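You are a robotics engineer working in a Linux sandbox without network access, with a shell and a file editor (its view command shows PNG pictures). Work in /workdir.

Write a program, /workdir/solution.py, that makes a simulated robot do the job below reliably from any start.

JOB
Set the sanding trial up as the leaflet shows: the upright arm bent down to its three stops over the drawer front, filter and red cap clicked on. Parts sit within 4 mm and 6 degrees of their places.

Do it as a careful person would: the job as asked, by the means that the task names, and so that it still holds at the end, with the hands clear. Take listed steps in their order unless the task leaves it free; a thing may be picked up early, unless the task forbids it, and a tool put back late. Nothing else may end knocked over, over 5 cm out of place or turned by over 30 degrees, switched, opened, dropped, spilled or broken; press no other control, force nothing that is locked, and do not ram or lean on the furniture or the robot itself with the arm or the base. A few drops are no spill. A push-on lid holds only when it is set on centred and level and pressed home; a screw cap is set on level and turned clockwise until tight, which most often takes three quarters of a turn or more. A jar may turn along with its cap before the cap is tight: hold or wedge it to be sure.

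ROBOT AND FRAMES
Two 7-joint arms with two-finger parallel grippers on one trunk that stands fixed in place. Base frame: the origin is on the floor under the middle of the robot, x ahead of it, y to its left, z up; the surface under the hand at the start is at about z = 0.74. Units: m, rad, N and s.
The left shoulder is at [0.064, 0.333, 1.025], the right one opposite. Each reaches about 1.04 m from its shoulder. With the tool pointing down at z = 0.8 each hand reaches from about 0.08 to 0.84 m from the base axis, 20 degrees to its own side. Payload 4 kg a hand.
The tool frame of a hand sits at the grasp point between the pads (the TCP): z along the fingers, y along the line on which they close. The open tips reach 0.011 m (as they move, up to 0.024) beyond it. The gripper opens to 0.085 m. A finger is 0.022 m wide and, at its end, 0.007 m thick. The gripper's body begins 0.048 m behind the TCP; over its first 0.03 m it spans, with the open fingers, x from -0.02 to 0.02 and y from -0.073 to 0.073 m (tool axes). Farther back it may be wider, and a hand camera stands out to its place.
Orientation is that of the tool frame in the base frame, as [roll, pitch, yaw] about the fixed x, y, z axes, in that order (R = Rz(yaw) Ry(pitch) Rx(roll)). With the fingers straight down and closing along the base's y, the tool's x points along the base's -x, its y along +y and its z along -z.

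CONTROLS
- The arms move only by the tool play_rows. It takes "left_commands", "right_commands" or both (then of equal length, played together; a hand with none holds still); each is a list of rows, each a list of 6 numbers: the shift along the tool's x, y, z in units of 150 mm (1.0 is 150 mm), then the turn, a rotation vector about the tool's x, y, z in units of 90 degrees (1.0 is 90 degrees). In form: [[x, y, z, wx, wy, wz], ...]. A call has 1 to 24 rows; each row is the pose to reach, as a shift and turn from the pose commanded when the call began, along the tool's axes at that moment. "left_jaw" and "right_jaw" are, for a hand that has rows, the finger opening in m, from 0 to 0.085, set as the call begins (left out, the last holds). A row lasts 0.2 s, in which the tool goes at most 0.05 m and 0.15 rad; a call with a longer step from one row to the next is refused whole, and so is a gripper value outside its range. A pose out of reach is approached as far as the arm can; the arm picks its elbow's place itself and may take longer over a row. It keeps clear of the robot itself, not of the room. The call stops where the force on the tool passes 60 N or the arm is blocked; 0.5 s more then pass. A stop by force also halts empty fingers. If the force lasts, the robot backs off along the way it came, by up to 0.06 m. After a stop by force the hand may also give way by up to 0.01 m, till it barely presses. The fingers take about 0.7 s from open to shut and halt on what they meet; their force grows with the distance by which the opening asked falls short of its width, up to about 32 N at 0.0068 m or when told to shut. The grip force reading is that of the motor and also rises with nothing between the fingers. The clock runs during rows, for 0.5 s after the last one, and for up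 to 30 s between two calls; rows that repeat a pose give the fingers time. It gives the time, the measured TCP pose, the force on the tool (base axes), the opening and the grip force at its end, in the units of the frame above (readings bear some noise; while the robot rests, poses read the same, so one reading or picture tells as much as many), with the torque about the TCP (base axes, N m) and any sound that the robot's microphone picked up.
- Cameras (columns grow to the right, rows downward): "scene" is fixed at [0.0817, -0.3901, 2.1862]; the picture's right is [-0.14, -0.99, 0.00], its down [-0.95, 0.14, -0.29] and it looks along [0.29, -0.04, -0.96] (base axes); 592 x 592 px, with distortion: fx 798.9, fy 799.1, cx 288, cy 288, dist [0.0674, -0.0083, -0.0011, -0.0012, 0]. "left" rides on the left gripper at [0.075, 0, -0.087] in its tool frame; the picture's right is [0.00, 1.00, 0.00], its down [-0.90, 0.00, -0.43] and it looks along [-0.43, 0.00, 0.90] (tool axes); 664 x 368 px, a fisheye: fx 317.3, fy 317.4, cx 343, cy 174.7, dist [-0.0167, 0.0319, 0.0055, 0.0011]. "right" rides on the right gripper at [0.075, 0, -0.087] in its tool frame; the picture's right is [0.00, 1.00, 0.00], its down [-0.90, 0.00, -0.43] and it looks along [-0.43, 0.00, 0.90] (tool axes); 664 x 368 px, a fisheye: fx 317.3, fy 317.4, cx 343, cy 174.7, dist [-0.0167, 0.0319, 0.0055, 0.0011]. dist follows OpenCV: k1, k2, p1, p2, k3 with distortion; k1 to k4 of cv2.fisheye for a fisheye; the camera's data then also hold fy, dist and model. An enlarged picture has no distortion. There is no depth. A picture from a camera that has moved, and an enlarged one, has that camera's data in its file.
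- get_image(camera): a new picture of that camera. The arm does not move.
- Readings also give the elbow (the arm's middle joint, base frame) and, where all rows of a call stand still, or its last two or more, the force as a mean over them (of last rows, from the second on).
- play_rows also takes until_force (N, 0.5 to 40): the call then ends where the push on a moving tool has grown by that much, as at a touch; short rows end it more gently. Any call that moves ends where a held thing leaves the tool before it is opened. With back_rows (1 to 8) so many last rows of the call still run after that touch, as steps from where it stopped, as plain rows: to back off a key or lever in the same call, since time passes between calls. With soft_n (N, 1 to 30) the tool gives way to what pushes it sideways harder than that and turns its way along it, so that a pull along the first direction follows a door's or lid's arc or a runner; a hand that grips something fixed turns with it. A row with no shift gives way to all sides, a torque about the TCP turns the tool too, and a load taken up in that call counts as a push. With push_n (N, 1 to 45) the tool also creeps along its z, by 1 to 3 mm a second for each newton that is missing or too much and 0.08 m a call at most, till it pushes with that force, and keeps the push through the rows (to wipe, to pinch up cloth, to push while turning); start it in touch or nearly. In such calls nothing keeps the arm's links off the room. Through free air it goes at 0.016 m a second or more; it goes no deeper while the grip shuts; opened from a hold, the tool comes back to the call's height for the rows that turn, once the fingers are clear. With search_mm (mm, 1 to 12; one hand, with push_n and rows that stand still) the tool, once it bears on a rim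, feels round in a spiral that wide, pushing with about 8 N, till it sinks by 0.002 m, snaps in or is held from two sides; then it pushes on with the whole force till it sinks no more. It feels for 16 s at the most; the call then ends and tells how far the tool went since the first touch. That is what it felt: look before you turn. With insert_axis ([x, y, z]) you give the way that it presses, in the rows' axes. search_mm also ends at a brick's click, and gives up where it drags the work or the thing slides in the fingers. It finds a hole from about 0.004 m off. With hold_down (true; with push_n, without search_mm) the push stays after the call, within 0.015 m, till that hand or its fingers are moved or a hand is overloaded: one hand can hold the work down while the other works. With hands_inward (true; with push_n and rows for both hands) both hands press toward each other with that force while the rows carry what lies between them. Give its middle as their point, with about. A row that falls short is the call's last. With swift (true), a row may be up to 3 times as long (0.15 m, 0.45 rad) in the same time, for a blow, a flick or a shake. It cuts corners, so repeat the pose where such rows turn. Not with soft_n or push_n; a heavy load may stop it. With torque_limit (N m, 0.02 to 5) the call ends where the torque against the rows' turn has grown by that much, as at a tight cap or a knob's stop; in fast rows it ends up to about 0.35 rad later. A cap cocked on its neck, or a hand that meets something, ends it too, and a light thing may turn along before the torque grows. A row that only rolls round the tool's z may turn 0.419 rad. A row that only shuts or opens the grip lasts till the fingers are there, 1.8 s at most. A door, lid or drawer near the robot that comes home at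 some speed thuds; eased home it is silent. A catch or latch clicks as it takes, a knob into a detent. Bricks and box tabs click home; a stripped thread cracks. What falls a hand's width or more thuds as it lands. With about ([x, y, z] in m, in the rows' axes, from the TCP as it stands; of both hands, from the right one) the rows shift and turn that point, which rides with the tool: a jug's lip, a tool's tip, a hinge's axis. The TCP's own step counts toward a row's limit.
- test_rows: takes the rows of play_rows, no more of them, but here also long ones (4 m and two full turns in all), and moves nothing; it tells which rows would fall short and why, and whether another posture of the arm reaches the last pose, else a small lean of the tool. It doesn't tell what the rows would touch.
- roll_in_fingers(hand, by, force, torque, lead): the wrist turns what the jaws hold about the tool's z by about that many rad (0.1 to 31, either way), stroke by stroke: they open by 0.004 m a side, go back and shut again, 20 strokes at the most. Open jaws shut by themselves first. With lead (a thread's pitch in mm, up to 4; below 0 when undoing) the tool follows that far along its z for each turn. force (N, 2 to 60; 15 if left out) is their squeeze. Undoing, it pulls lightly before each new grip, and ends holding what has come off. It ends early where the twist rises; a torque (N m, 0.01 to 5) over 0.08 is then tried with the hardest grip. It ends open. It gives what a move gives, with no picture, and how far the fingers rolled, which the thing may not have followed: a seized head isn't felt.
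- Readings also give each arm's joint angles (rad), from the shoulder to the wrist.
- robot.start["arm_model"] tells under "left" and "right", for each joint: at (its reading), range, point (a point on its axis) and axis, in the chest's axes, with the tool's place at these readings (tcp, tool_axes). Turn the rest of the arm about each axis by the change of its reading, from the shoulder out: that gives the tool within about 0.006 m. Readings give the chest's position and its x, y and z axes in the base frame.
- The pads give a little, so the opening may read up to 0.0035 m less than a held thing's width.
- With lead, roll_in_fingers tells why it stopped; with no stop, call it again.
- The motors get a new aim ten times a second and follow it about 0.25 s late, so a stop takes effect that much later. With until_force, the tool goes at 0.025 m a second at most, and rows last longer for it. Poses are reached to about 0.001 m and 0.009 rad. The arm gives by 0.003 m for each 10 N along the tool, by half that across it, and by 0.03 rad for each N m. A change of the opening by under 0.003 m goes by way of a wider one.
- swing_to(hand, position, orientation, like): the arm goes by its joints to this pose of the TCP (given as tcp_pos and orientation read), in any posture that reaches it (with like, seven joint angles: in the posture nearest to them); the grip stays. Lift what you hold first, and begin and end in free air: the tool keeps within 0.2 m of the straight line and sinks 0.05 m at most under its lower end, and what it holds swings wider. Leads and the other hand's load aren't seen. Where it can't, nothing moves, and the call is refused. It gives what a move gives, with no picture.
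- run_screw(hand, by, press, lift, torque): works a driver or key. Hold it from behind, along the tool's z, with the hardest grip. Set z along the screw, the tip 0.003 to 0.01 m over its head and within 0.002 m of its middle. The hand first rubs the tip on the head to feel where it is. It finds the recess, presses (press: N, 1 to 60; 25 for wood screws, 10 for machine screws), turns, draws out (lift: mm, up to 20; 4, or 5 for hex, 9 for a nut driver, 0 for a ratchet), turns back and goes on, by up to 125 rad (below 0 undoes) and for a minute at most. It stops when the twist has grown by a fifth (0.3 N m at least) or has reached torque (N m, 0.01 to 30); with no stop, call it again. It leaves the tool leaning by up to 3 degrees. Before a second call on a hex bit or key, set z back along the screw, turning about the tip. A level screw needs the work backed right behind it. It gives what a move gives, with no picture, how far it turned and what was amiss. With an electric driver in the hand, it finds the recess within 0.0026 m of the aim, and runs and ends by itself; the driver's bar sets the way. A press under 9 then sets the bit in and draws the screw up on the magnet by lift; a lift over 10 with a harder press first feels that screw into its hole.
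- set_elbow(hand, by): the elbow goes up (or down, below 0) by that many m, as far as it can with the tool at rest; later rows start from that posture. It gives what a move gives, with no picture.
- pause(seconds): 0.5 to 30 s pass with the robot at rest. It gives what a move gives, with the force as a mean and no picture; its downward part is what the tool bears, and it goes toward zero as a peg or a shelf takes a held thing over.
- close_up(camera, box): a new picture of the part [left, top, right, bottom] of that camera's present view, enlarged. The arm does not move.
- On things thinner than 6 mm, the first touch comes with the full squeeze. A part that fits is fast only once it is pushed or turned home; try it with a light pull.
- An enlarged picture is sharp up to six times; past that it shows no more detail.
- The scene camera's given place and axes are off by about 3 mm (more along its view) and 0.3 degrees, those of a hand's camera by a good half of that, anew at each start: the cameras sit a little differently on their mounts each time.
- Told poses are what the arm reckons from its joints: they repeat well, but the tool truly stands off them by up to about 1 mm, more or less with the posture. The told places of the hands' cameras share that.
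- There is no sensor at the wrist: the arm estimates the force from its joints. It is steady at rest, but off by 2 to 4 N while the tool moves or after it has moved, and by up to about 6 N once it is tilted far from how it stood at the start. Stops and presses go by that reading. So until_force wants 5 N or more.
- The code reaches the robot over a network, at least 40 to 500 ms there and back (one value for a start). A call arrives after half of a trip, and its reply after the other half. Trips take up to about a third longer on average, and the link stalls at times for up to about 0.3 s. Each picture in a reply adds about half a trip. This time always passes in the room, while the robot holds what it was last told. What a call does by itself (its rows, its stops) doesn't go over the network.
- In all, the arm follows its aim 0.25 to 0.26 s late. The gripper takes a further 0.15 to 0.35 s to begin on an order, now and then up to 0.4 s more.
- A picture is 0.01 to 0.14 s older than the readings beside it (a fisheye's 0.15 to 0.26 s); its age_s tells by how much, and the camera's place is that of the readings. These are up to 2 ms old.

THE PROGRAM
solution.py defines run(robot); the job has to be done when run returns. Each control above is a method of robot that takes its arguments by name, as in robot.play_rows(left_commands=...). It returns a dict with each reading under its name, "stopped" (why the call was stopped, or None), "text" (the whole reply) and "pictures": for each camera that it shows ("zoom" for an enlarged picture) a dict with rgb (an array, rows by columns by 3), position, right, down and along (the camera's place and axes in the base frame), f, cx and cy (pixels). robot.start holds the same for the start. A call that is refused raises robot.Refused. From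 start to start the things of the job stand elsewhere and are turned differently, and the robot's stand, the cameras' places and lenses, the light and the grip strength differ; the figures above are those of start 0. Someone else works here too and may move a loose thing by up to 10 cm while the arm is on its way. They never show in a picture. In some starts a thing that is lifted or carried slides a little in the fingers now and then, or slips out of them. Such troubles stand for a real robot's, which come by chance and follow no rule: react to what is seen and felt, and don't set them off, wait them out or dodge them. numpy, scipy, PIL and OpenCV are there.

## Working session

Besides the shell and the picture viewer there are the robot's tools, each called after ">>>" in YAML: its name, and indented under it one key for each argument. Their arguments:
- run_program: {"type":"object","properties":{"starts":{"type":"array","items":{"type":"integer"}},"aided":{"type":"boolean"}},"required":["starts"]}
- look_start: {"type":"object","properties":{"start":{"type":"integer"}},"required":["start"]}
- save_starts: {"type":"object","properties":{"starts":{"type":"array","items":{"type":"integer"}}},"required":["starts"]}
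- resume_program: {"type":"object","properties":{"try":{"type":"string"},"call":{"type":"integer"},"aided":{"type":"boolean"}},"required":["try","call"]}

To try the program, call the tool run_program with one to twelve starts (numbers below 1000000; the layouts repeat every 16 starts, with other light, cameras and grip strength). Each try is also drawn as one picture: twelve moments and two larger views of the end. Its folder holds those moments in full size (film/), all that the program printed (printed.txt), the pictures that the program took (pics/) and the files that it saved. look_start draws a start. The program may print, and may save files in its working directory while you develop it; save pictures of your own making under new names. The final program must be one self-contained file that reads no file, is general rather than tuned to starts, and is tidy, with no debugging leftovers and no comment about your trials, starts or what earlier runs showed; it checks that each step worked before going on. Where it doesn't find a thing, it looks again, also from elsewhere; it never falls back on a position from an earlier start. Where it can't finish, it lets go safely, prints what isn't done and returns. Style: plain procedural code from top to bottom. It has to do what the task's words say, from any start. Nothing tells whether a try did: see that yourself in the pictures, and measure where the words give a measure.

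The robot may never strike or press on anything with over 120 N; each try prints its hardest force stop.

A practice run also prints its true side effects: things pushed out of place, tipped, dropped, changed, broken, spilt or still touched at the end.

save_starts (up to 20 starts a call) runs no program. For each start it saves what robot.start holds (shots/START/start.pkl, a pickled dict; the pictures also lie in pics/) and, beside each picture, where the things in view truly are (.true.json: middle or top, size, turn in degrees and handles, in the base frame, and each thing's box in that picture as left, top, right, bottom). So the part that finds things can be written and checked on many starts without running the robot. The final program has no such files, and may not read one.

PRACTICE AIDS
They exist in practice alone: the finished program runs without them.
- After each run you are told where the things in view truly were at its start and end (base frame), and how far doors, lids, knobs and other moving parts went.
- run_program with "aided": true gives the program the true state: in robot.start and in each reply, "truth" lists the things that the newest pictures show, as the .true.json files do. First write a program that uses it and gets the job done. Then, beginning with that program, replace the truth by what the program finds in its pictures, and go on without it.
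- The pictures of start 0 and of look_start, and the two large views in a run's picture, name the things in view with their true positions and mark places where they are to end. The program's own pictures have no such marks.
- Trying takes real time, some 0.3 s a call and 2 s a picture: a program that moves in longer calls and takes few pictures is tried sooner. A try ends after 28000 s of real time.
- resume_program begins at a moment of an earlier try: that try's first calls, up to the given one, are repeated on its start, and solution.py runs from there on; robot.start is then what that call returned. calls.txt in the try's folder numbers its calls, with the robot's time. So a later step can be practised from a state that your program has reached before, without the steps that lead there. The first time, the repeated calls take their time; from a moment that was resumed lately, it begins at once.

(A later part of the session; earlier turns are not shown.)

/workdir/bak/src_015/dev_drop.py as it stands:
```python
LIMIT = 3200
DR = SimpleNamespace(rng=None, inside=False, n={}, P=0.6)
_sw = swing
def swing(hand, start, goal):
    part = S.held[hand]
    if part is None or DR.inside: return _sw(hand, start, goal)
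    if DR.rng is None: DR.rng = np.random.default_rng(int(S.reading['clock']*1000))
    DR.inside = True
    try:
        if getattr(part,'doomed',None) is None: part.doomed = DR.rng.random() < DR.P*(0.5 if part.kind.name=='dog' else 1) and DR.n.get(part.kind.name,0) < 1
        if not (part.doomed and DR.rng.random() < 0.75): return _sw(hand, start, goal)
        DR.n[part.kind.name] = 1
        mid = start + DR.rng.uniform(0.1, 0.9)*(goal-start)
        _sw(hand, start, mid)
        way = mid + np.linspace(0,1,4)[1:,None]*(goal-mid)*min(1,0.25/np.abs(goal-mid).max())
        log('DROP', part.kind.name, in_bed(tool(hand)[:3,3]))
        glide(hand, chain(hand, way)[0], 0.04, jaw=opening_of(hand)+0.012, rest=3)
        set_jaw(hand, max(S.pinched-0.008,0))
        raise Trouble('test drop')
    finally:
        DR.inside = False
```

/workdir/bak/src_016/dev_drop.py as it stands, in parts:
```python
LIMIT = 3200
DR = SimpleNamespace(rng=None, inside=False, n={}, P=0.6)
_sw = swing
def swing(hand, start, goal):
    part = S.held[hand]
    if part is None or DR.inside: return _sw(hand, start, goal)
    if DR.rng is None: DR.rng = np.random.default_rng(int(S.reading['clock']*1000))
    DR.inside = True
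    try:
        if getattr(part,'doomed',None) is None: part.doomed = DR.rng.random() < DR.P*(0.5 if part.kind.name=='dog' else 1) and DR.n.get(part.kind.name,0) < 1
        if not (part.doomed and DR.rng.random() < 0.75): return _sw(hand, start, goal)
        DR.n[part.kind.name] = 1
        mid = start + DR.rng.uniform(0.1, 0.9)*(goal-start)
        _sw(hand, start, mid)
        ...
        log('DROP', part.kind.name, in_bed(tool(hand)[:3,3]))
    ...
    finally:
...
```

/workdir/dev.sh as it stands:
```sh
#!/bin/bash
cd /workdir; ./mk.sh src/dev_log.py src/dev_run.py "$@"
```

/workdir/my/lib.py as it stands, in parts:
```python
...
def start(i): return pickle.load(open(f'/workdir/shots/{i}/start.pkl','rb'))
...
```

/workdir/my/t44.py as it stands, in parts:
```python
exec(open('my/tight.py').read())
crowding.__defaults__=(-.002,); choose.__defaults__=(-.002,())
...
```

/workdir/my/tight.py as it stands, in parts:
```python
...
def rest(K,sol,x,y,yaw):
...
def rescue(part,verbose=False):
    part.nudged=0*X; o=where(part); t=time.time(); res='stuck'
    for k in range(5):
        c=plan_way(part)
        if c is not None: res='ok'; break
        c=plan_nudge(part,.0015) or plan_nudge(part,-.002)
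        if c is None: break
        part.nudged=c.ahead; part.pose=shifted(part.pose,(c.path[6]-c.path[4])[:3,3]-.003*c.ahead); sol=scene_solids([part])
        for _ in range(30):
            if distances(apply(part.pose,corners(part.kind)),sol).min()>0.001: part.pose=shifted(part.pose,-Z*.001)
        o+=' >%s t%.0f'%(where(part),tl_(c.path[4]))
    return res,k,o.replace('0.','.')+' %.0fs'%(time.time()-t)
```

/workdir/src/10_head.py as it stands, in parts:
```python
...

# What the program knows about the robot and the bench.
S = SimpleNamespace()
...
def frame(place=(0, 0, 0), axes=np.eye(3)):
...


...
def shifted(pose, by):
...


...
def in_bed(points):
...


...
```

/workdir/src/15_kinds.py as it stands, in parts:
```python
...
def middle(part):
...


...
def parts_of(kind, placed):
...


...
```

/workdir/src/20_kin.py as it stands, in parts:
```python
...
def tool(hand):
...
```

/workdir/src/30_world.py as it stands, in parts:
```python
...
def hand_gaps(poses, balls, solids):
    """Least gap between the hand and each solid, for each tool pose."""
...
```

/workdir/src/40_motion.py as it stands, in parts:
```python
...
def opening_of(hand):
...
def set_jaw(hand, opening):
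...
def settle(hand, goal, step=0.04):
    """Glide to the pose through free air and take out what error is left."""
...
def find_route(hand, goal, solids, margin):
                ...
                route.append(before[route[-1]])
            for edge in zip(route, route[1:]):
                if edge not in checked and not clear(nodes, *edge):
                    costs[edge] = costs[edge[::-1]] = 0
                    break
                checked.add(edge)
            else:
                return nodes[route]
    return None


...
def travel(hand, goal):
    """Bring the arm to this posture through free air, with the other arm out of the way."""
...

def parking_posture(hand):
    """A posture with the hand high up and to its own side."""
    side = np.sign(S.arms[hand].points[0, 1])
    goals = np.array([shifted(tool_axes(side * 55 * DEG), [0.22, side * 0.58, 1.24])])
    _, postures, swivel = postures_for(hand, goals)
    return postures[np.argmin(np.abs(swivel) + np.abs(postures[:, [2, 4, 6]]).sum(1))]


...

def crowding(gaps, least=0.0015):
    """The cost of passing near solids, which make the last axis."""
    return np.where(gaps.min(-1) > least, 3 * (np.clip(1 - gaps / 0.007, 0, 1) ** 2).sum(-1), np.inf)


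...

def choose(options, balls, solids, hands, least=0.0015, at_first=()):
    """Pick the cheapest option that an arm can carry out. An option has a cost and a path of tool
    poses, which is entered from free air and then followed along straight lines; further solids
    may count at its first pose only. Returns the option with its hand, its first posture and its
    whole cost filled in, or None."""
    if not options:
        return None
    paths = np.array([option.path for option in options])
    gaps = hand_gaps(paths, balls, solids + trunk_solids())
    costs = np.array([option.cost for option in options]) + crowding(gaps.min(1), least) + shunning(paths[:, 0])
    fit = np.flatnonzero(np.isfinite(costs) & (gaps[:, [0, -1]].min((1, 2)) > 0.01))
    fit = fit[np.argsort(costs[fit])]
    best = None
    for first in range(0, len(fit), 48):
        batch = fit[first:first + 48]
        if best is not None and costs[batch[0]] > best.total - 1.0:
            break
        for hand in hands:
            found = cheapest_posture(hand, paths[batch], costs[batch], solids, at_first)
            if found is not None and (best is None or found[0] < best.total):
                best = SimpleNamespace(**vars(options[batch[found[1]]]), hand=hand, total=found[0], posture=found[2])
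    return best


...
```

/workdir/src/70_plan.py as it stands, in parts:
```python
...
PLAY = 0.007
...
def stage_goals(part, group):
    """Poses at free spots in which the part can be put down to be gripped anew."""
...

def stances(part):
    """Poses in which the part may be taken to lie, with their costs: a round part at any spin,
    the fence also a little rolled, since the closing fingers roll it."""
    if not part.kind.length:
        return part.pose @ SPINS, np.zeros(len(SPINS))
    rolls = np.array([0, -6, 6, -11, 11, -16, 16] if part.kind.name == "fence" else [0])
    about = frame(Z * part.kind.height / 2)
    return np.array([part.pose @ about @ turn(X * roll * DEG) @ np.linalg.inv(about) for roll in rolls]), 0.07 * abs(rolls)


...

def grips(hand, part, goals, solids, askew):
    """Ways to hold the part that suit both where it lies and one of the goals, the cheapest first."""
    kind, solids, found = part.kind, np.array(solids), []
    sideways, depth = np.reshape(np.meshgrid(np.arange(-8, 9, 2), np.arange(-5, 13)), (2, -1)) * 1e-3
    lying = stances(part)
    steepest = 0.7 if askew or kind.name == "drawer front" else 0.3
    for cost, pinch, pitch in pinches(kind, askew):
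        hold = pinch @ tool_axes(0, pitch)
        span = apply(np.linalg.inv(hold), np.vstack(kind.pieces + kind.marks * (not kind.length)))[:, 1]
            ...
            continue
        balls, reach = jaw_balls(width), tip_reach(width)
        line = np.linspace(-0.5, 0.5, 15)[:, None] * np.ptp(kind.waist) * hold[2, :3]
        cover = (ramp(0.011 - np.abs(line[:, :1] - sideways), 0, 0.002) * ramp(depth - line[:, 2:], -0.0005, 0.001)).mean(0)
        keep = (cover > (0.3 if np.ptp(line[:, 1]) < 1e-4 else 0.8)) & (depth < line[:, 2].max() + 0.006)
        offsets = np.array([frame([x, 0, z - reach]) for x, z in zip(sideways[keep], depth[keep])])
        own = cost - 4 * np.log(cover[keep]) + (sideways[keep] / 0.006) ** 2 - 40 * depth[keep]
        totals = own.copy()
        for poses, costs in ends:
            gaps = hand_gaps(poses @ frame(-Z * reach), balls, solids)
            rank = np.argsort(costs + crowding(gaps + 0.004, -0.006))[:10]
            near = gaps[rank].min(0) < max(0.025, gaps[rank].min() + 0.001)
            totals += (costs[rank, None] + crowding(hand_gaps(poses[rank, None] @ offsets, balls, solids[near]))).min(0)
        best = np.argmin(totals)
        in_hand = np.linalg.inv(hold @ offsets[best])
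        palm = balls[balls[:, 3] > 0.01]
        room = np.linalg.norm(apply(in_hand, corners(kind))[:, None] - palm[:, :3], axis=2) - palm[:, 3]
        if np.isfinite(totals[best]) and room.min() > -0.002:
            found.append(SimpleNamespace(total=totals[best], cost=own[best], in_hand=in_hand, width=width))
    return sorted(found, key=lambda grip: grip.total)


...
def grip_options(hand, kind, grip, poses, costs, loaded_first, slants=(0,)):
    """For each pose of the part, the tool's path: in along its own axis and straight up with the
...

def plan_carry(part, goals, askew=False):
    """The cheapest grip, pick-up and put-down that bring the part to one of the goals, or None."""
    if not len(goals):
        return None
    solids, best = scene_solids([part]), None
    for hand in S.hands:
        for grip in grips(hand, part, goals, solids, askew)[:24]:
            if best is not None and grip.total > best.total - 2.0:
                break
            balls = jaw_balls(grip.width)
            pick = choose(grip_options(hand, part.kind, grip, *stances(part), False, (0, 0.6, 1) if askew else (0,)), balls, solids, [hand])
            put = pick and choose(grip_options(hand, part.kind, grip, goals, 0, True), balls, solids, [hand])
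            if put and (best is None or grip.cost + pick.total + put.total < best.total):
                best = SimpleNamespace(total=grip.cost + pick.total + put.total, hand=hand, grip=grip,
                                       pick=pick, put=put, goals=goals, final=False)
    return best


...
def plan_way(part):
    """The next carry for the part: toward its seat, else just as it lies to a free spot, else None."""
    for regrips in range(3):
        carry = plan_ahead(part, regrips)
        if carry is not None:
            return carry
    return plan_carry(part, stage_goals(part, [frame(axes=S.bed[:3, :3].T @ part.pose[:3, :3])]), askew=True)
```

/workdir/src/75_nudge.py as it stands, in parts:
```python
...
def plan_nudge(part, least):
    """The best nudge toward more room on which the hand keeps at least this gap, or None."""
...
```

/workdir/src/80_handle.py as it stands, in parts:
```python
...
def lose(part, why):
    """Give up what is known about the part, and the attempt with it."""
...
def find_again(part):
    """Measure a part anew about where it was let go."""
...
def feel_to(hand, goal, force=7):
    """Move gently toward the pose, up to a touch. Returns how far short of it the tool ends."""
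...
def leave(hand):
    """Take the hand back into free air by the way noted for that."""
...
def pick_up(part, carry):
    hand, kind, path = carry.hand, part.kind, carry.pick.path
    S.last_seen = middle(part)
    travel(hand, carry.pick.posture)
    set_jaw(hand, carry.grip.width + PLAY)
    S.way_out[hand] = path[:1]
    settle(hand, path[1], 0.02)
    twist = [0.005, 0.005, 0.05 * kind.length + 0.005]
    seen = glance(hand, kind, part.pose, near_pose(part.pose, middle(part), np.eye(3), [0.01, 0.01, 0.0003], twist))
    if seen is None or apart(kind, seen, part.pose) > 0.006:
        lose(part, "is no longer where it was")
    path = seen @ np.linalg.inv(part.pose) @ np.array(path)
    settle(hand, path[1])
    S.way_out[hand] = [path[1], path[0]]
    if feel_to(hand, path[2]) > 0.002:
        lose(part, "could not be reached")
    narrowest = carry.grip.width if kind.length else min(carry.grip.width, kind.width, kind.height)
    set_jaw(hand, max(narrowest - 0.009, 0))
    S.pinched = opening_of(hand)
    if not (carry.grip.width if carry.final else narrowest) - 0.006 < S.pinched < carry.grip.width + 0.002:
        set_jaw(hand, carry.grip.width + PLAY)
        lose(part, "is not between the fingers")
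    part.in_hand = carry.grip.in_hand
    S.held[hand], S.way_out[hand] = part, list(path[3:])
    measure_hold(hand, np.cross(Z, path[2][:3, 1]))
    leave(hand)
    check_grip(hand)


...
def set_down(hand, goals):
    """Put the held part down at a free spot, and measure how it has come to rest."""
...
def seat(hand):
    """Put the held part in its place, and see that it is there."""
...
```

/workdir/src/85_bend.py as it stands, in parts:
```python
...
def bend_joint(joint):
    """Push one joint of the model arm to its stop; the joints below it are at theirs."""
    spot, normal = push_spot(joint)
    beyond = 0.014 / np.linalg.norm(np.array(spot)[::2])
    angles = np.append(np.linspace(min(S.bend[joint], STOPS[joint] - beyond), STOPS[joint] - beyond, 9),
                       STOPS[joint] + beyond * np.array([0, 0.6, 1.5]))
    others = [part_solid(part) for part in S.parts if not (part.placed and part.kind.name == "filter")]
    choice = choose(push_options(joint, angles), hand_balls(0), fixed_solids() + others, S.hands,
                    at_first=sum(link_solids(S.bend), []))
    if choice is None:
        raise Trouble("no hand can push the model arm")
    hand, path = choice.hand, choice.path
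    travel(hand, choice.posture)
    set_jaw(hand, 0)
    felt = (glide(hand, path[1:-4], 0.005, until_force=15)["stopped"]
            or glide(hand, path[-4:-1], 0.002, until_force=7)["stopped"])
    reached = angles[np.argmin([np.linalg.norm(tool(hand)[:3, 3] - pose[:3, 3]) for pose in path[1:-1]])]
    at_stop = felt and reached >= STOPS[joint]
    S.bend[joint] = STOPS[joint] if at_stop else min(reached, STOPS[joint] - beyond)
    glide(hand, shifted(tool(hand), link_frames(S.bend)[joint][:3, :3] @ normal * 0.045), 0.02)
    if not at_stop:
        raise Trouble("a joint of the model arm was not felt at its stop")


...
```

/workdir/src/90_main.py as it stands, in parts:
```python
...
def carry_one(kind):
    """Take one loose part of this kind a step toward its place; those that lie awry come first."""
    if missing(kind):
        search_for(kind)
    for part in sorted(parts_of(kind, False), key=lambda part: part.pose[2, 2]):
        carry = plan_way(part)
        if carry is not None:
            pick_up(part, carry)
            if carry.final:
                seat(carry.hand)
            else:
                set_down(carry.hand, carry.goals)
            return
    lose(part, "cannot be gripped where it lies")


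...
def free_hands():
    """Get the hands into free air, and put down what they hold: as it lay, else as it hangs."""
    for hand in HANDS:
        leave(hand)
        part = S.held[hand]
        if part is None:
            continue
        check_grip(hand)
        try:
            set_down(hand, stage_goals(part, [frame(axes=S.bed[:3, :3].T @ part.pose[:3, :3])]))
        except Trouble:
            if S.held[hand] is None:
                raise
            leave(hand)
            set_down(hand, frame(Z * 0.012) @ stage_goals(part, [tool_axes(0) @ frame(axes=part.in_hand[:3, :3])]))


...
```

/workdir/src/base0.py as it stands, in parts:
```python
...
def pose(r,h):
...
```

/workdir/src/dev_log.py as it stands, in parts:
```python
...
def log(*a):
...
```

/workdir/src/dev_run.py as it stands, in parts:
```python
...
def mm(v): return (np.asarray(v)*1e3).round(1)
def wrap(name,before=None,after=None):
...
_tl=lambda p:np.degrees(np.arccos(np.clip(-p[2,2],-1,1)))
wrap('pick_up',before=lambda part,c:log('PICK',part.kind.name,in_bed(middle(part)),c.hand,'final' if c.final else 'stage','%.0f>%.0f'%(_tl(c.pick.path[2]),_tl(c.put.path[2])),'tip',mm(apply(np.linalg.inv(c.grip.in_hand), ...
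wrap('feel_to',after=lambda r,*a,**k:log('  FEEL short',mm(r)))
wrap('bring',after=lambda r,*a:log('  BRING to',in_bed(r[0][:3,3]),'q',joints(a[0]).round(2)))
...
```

```bash
cd /workdir && python3 - <<'EOF'
import re
def sub(f,a,b,n=1):
    s=open(f).read(); assert s.count(a)>=1,(f,a); 
    if n==1: assert s.count(a)==1,(f,a,s.count(a))
    open(f,'w').write(s.replace(a,b))
sub('src/10_head.py','''# What the program knows about''','''# The least gap that the hand keeps to things, and the one with which it may brush them in a tight spot.
CLEAR, BRUSHING = 0.0015, -0.002

# What the program knows about''')
sub('src/40_motion.py','def crowding(gaps, least=0.0015):','def crowding(gaps, least):')
sub('src/40_motion.py','3 * (np.clip(1 - gaps / 0.007, 0, 1) ** 2).sum(-1)','3 * (np.clip(1 - gaps / 0.007, 0, 1.3) ** 2).sum(-1)')
sub('src/40_motion.py','hands, least=0.0015, at_first','hands, least=CLEAR, at_first')
sub('src/40_motion.py','''def parking_posture(hand):''','''def approach(choice, opening):
    """Bring an empty hand to the start of the chosen path; it travels with the narrower opening."""
    narrower = opening < opening_of(choice.hand)
    if narrower:
        set_jaw(choice.hand, opening)
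    travel(choice.hand, choice.posture)
    if not narrower:
        set_jaw(choice.hand, opening)


def parking_posture(hand):''')
sub('src/70_plan.py','def grips(hand, part, goals, solids, askew):','def grips(hand, part, goals, solids, askew, least):')
sub('src/70_plan.py','''        for poses, costs in ends:
            gaps = hand_gaps(poses @ frame(-Z * reach), balls, solids)''','''        for (poses, costs), limit in zip(ends, (least, CLEAR)):
            gaps = hand_gaps(poses @ frame(-Z * reach), balls, solids)''')
sub('src/70_plan.py','''            totals += (costs[rank, None] + crowding(hand_gaps(poses[rank, None] @ offsets, balls, solids[near]))).min(0)
''','''            gaps = hand_gaps(poses[rank, None] @ offsets, balls, solids[near])
            totals += (costs[rank, None] + crowding(gaps, limit)).min(0)
''')
sub('src/70_plan.py','def plan_carry(part, goals, askew=False):','def plan_carry(part, goals, askew=False, least=CLEAR):')
sub('src/70_plan.py','grips(hand, part, goals, solids, askew)[:24]','grips(hand, part, goals, solids, askew, least)[:24]')
sub('src/70_plan.py','''            pick = choose(grip_options(hand, part.kind, grip, *stances(part), False, (0, 0.6, 1) if askew else (0,)), balls, solids, [hand])
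''','''            options = grip_options(hand, part.kind, grip, *stances(part), False, (0, 0.6, 1) if askew else (0,))
            pick = choose(options, balls, solids, [hand], least)
''')
sub('src/70_plan.py','''    """The next carry for the part: toward its seat, else just as it lies to a free spot, else None."""''','''    """The next carry on the way to the part's seat with the fewest new grips, or None."""''')
sub('src/70_plan.py','''    return plan_carry(part, stage_goals(part, [frame(axes=S.bed[:3, :3].T @ part.pose[:3, :3])]), askew=True)
''','''    return None
''')
sub('src/70_plan.py','''def stances(part):''','''def goals_as_it_lies(part):
    return stage_goals(part, [frame(axes=S.bed[:3, :3].T @ part.pose[:3, :3])])


def stances(part):''')
sub('src/90_main.py','set_down(hand, stage_goals(part, [frame(axes=S.bed[:3, :3].T @ part.pose[:3, :3])]))','set_down(hand, goals_as_it_lies(part))')
sub('src/80_handle.py','''    travel(hand, carry.pick.posture)
    set_jaw(hand, carry.grip.width + PLAY)
''','''    approach(carry.pick, carry.grip.width + PLAY)
''')
sub('src/85_bend.py','''    travel(hand, choice.posture)
    set_jaw(hand, 0)
''','''    approach(choice, 0)
''')
open('src/80_handle.py','a').write('''def carry_out(part, carry):
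    pick_up(part, carry)
    if carry.final:
        seat(carry.hand)
    else:
        set_down(carry.hand, carry.goals)


def nudge(part, plan):
    """Slide the part along with the shut finger tips, and measure where it has come to rest."""
    hand, (above, back, _, _, start, _, end) = plan.hand, plan.path[:7]
    approach(plan, 0)
    S.way_out[hand] = [above]
    settle(hand, back, 0.02)
    S.way_out[hand] = [back, above]
    if feel_to(hand, start) > 0.004:
        lose(part, "could not be reached")
    S.way_out[hand] = [start, back, above]
    feel_to(hand, end, 10)
    part.pose, part.nudged = shifted(part.pose, tool(hand)[:3, 3] - start[:3, 3]), plan.ahead
    S.shunned.append(S.aim)
    leave(hand)
    find_again(part)


def work_free(part):
    """Get the part out of a spot that is too tight for a proper grip: lift it askew, or slide it out."""
    for least in (CLEAR, BRUSHING):
        carry = plan_carry(part, goals_as_it_lies(part), True, least)
        if carry is not None:
            return carry_out(part, carry)
        plan = plan_nudge(part, least)
        if plan is not None:
            return nudge(part, plan)
    lose(part, "cannot be gripped where it lies")


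''')
sub('src/90_main.py','''    for part in sorted(parts_of(kind, False), key=lambda part: part.pose[2, 2]):
        carry = plan_way(part)
        if carry is not None:
            pick_up(part, carry)
            if carry.final:
                seat(carry.hand)
            else:
                set_down(carry.hand, carry.goals)
            return
    lose(part, "cannot be gripped where it lies")
''','''    parts = sorted(parts_of(kind, False), key=lambda part: part.pose[2, 2])
    for part in parts:
        carry = plan_way(part)
        if carry is not None:
            return carry_out(part, carry)
    work_free(parts[0])
''')
sub('src/dev_run.py',"wrap('feel_to',","wrap('nudge',before=lambda part,c:log('NUDGE',part.kind.name,in_bed(middle(part)),c.hand,'by',mm((c.path[6]-c.path[4])[:3,3]@S.bed[:3,:3]),'tilt %.0f'%_tl(c.path[4])))\nwrap('work_free',before=lambda part:log('FREE',part.kind.name,in_bed(middle(part)),(part.pose[:3,2]@S.bed[:3,:3]).round(2)))\nwrap('feel_to',")
sub('my/tight.py','''        c=plan_way(part)
        if c is not None: res='ok'; break
        c=plan_nudge(part,.0015) or plan_nudge(part,-.002)
        if c is None: break
''','''        c=plan_way(part)
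        if c is not None: res='ok'; break
        for least in (CLEAR,BRUSHING):
            if plan_carry(part,goals_as_it_lies(part),True,least): res='ok'; o+=' askew%d'%(least<0); break
            c=plan_nudge(part,least)
            if c: break
        if c is None or res=='ok': break
''')
EOF
tail -c 300 src/80_handle.py | head -20; grep -n "^def carry_out" -B6 src/80_handle.py
export OMP_NUM_THREADS=1 OPENBLAS_NUM_THREADS=1; time my/drys.sh 0 1 2 3 4 5 6 7 8 9 10 11 12 13 14 15
```

```text
        carry = plan_carry(part, goals_as_it_lies(part), True, least)
        if carry is not None:
            return carry_out(part, carry)
        plan = plan_nudge(part, least)
        if plan is not None:
            return nudge(part, plan)
    lose(part, "cannot be gripped where it lies")


217-    seen = seen_in_place(hand, part)
218-    leave(hand)
219-    if not seen:
220-        check_places([part])
221-
222-
223:def carry_out(part, carry):
0: cap:rs15>75 cap:rs15>15  OK 76s 
1: fen:ls15>75 dog:ls15>1  OK 105s 
2: fen:ls15>75 cap:rs15>75 cap:rs15>15  OK 113s 
3:  OK 47s 
4:  OK 45s 
5: fen:ls15>75  OK 61s 
6:  OK 73s 
7:  OK 43s 
8: fen:ls30>60  OK 63s 
9: dog:ls0>0  OK 46s 
10: fen:ls15>75 cap:rs30>30  OK 66s 
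11:  OK 47s 
12:  OK 48s 
13: dog:rs4>4  OK 68s 
14: fen:rs19>75 dog:rs20>15  OK 62s 
15: dog:rs0>0  OK 63s 
real	9m9.969s
user	16m28.628s
sys	0m54.752s
```

```bash
cd /workdir && mkdir -p bak/src_017 && cp src/*.py bak/src_017/ && ./dev.sh src/dev_drop.py && wc -l solution.py
```

```text
2186 solution.py
```

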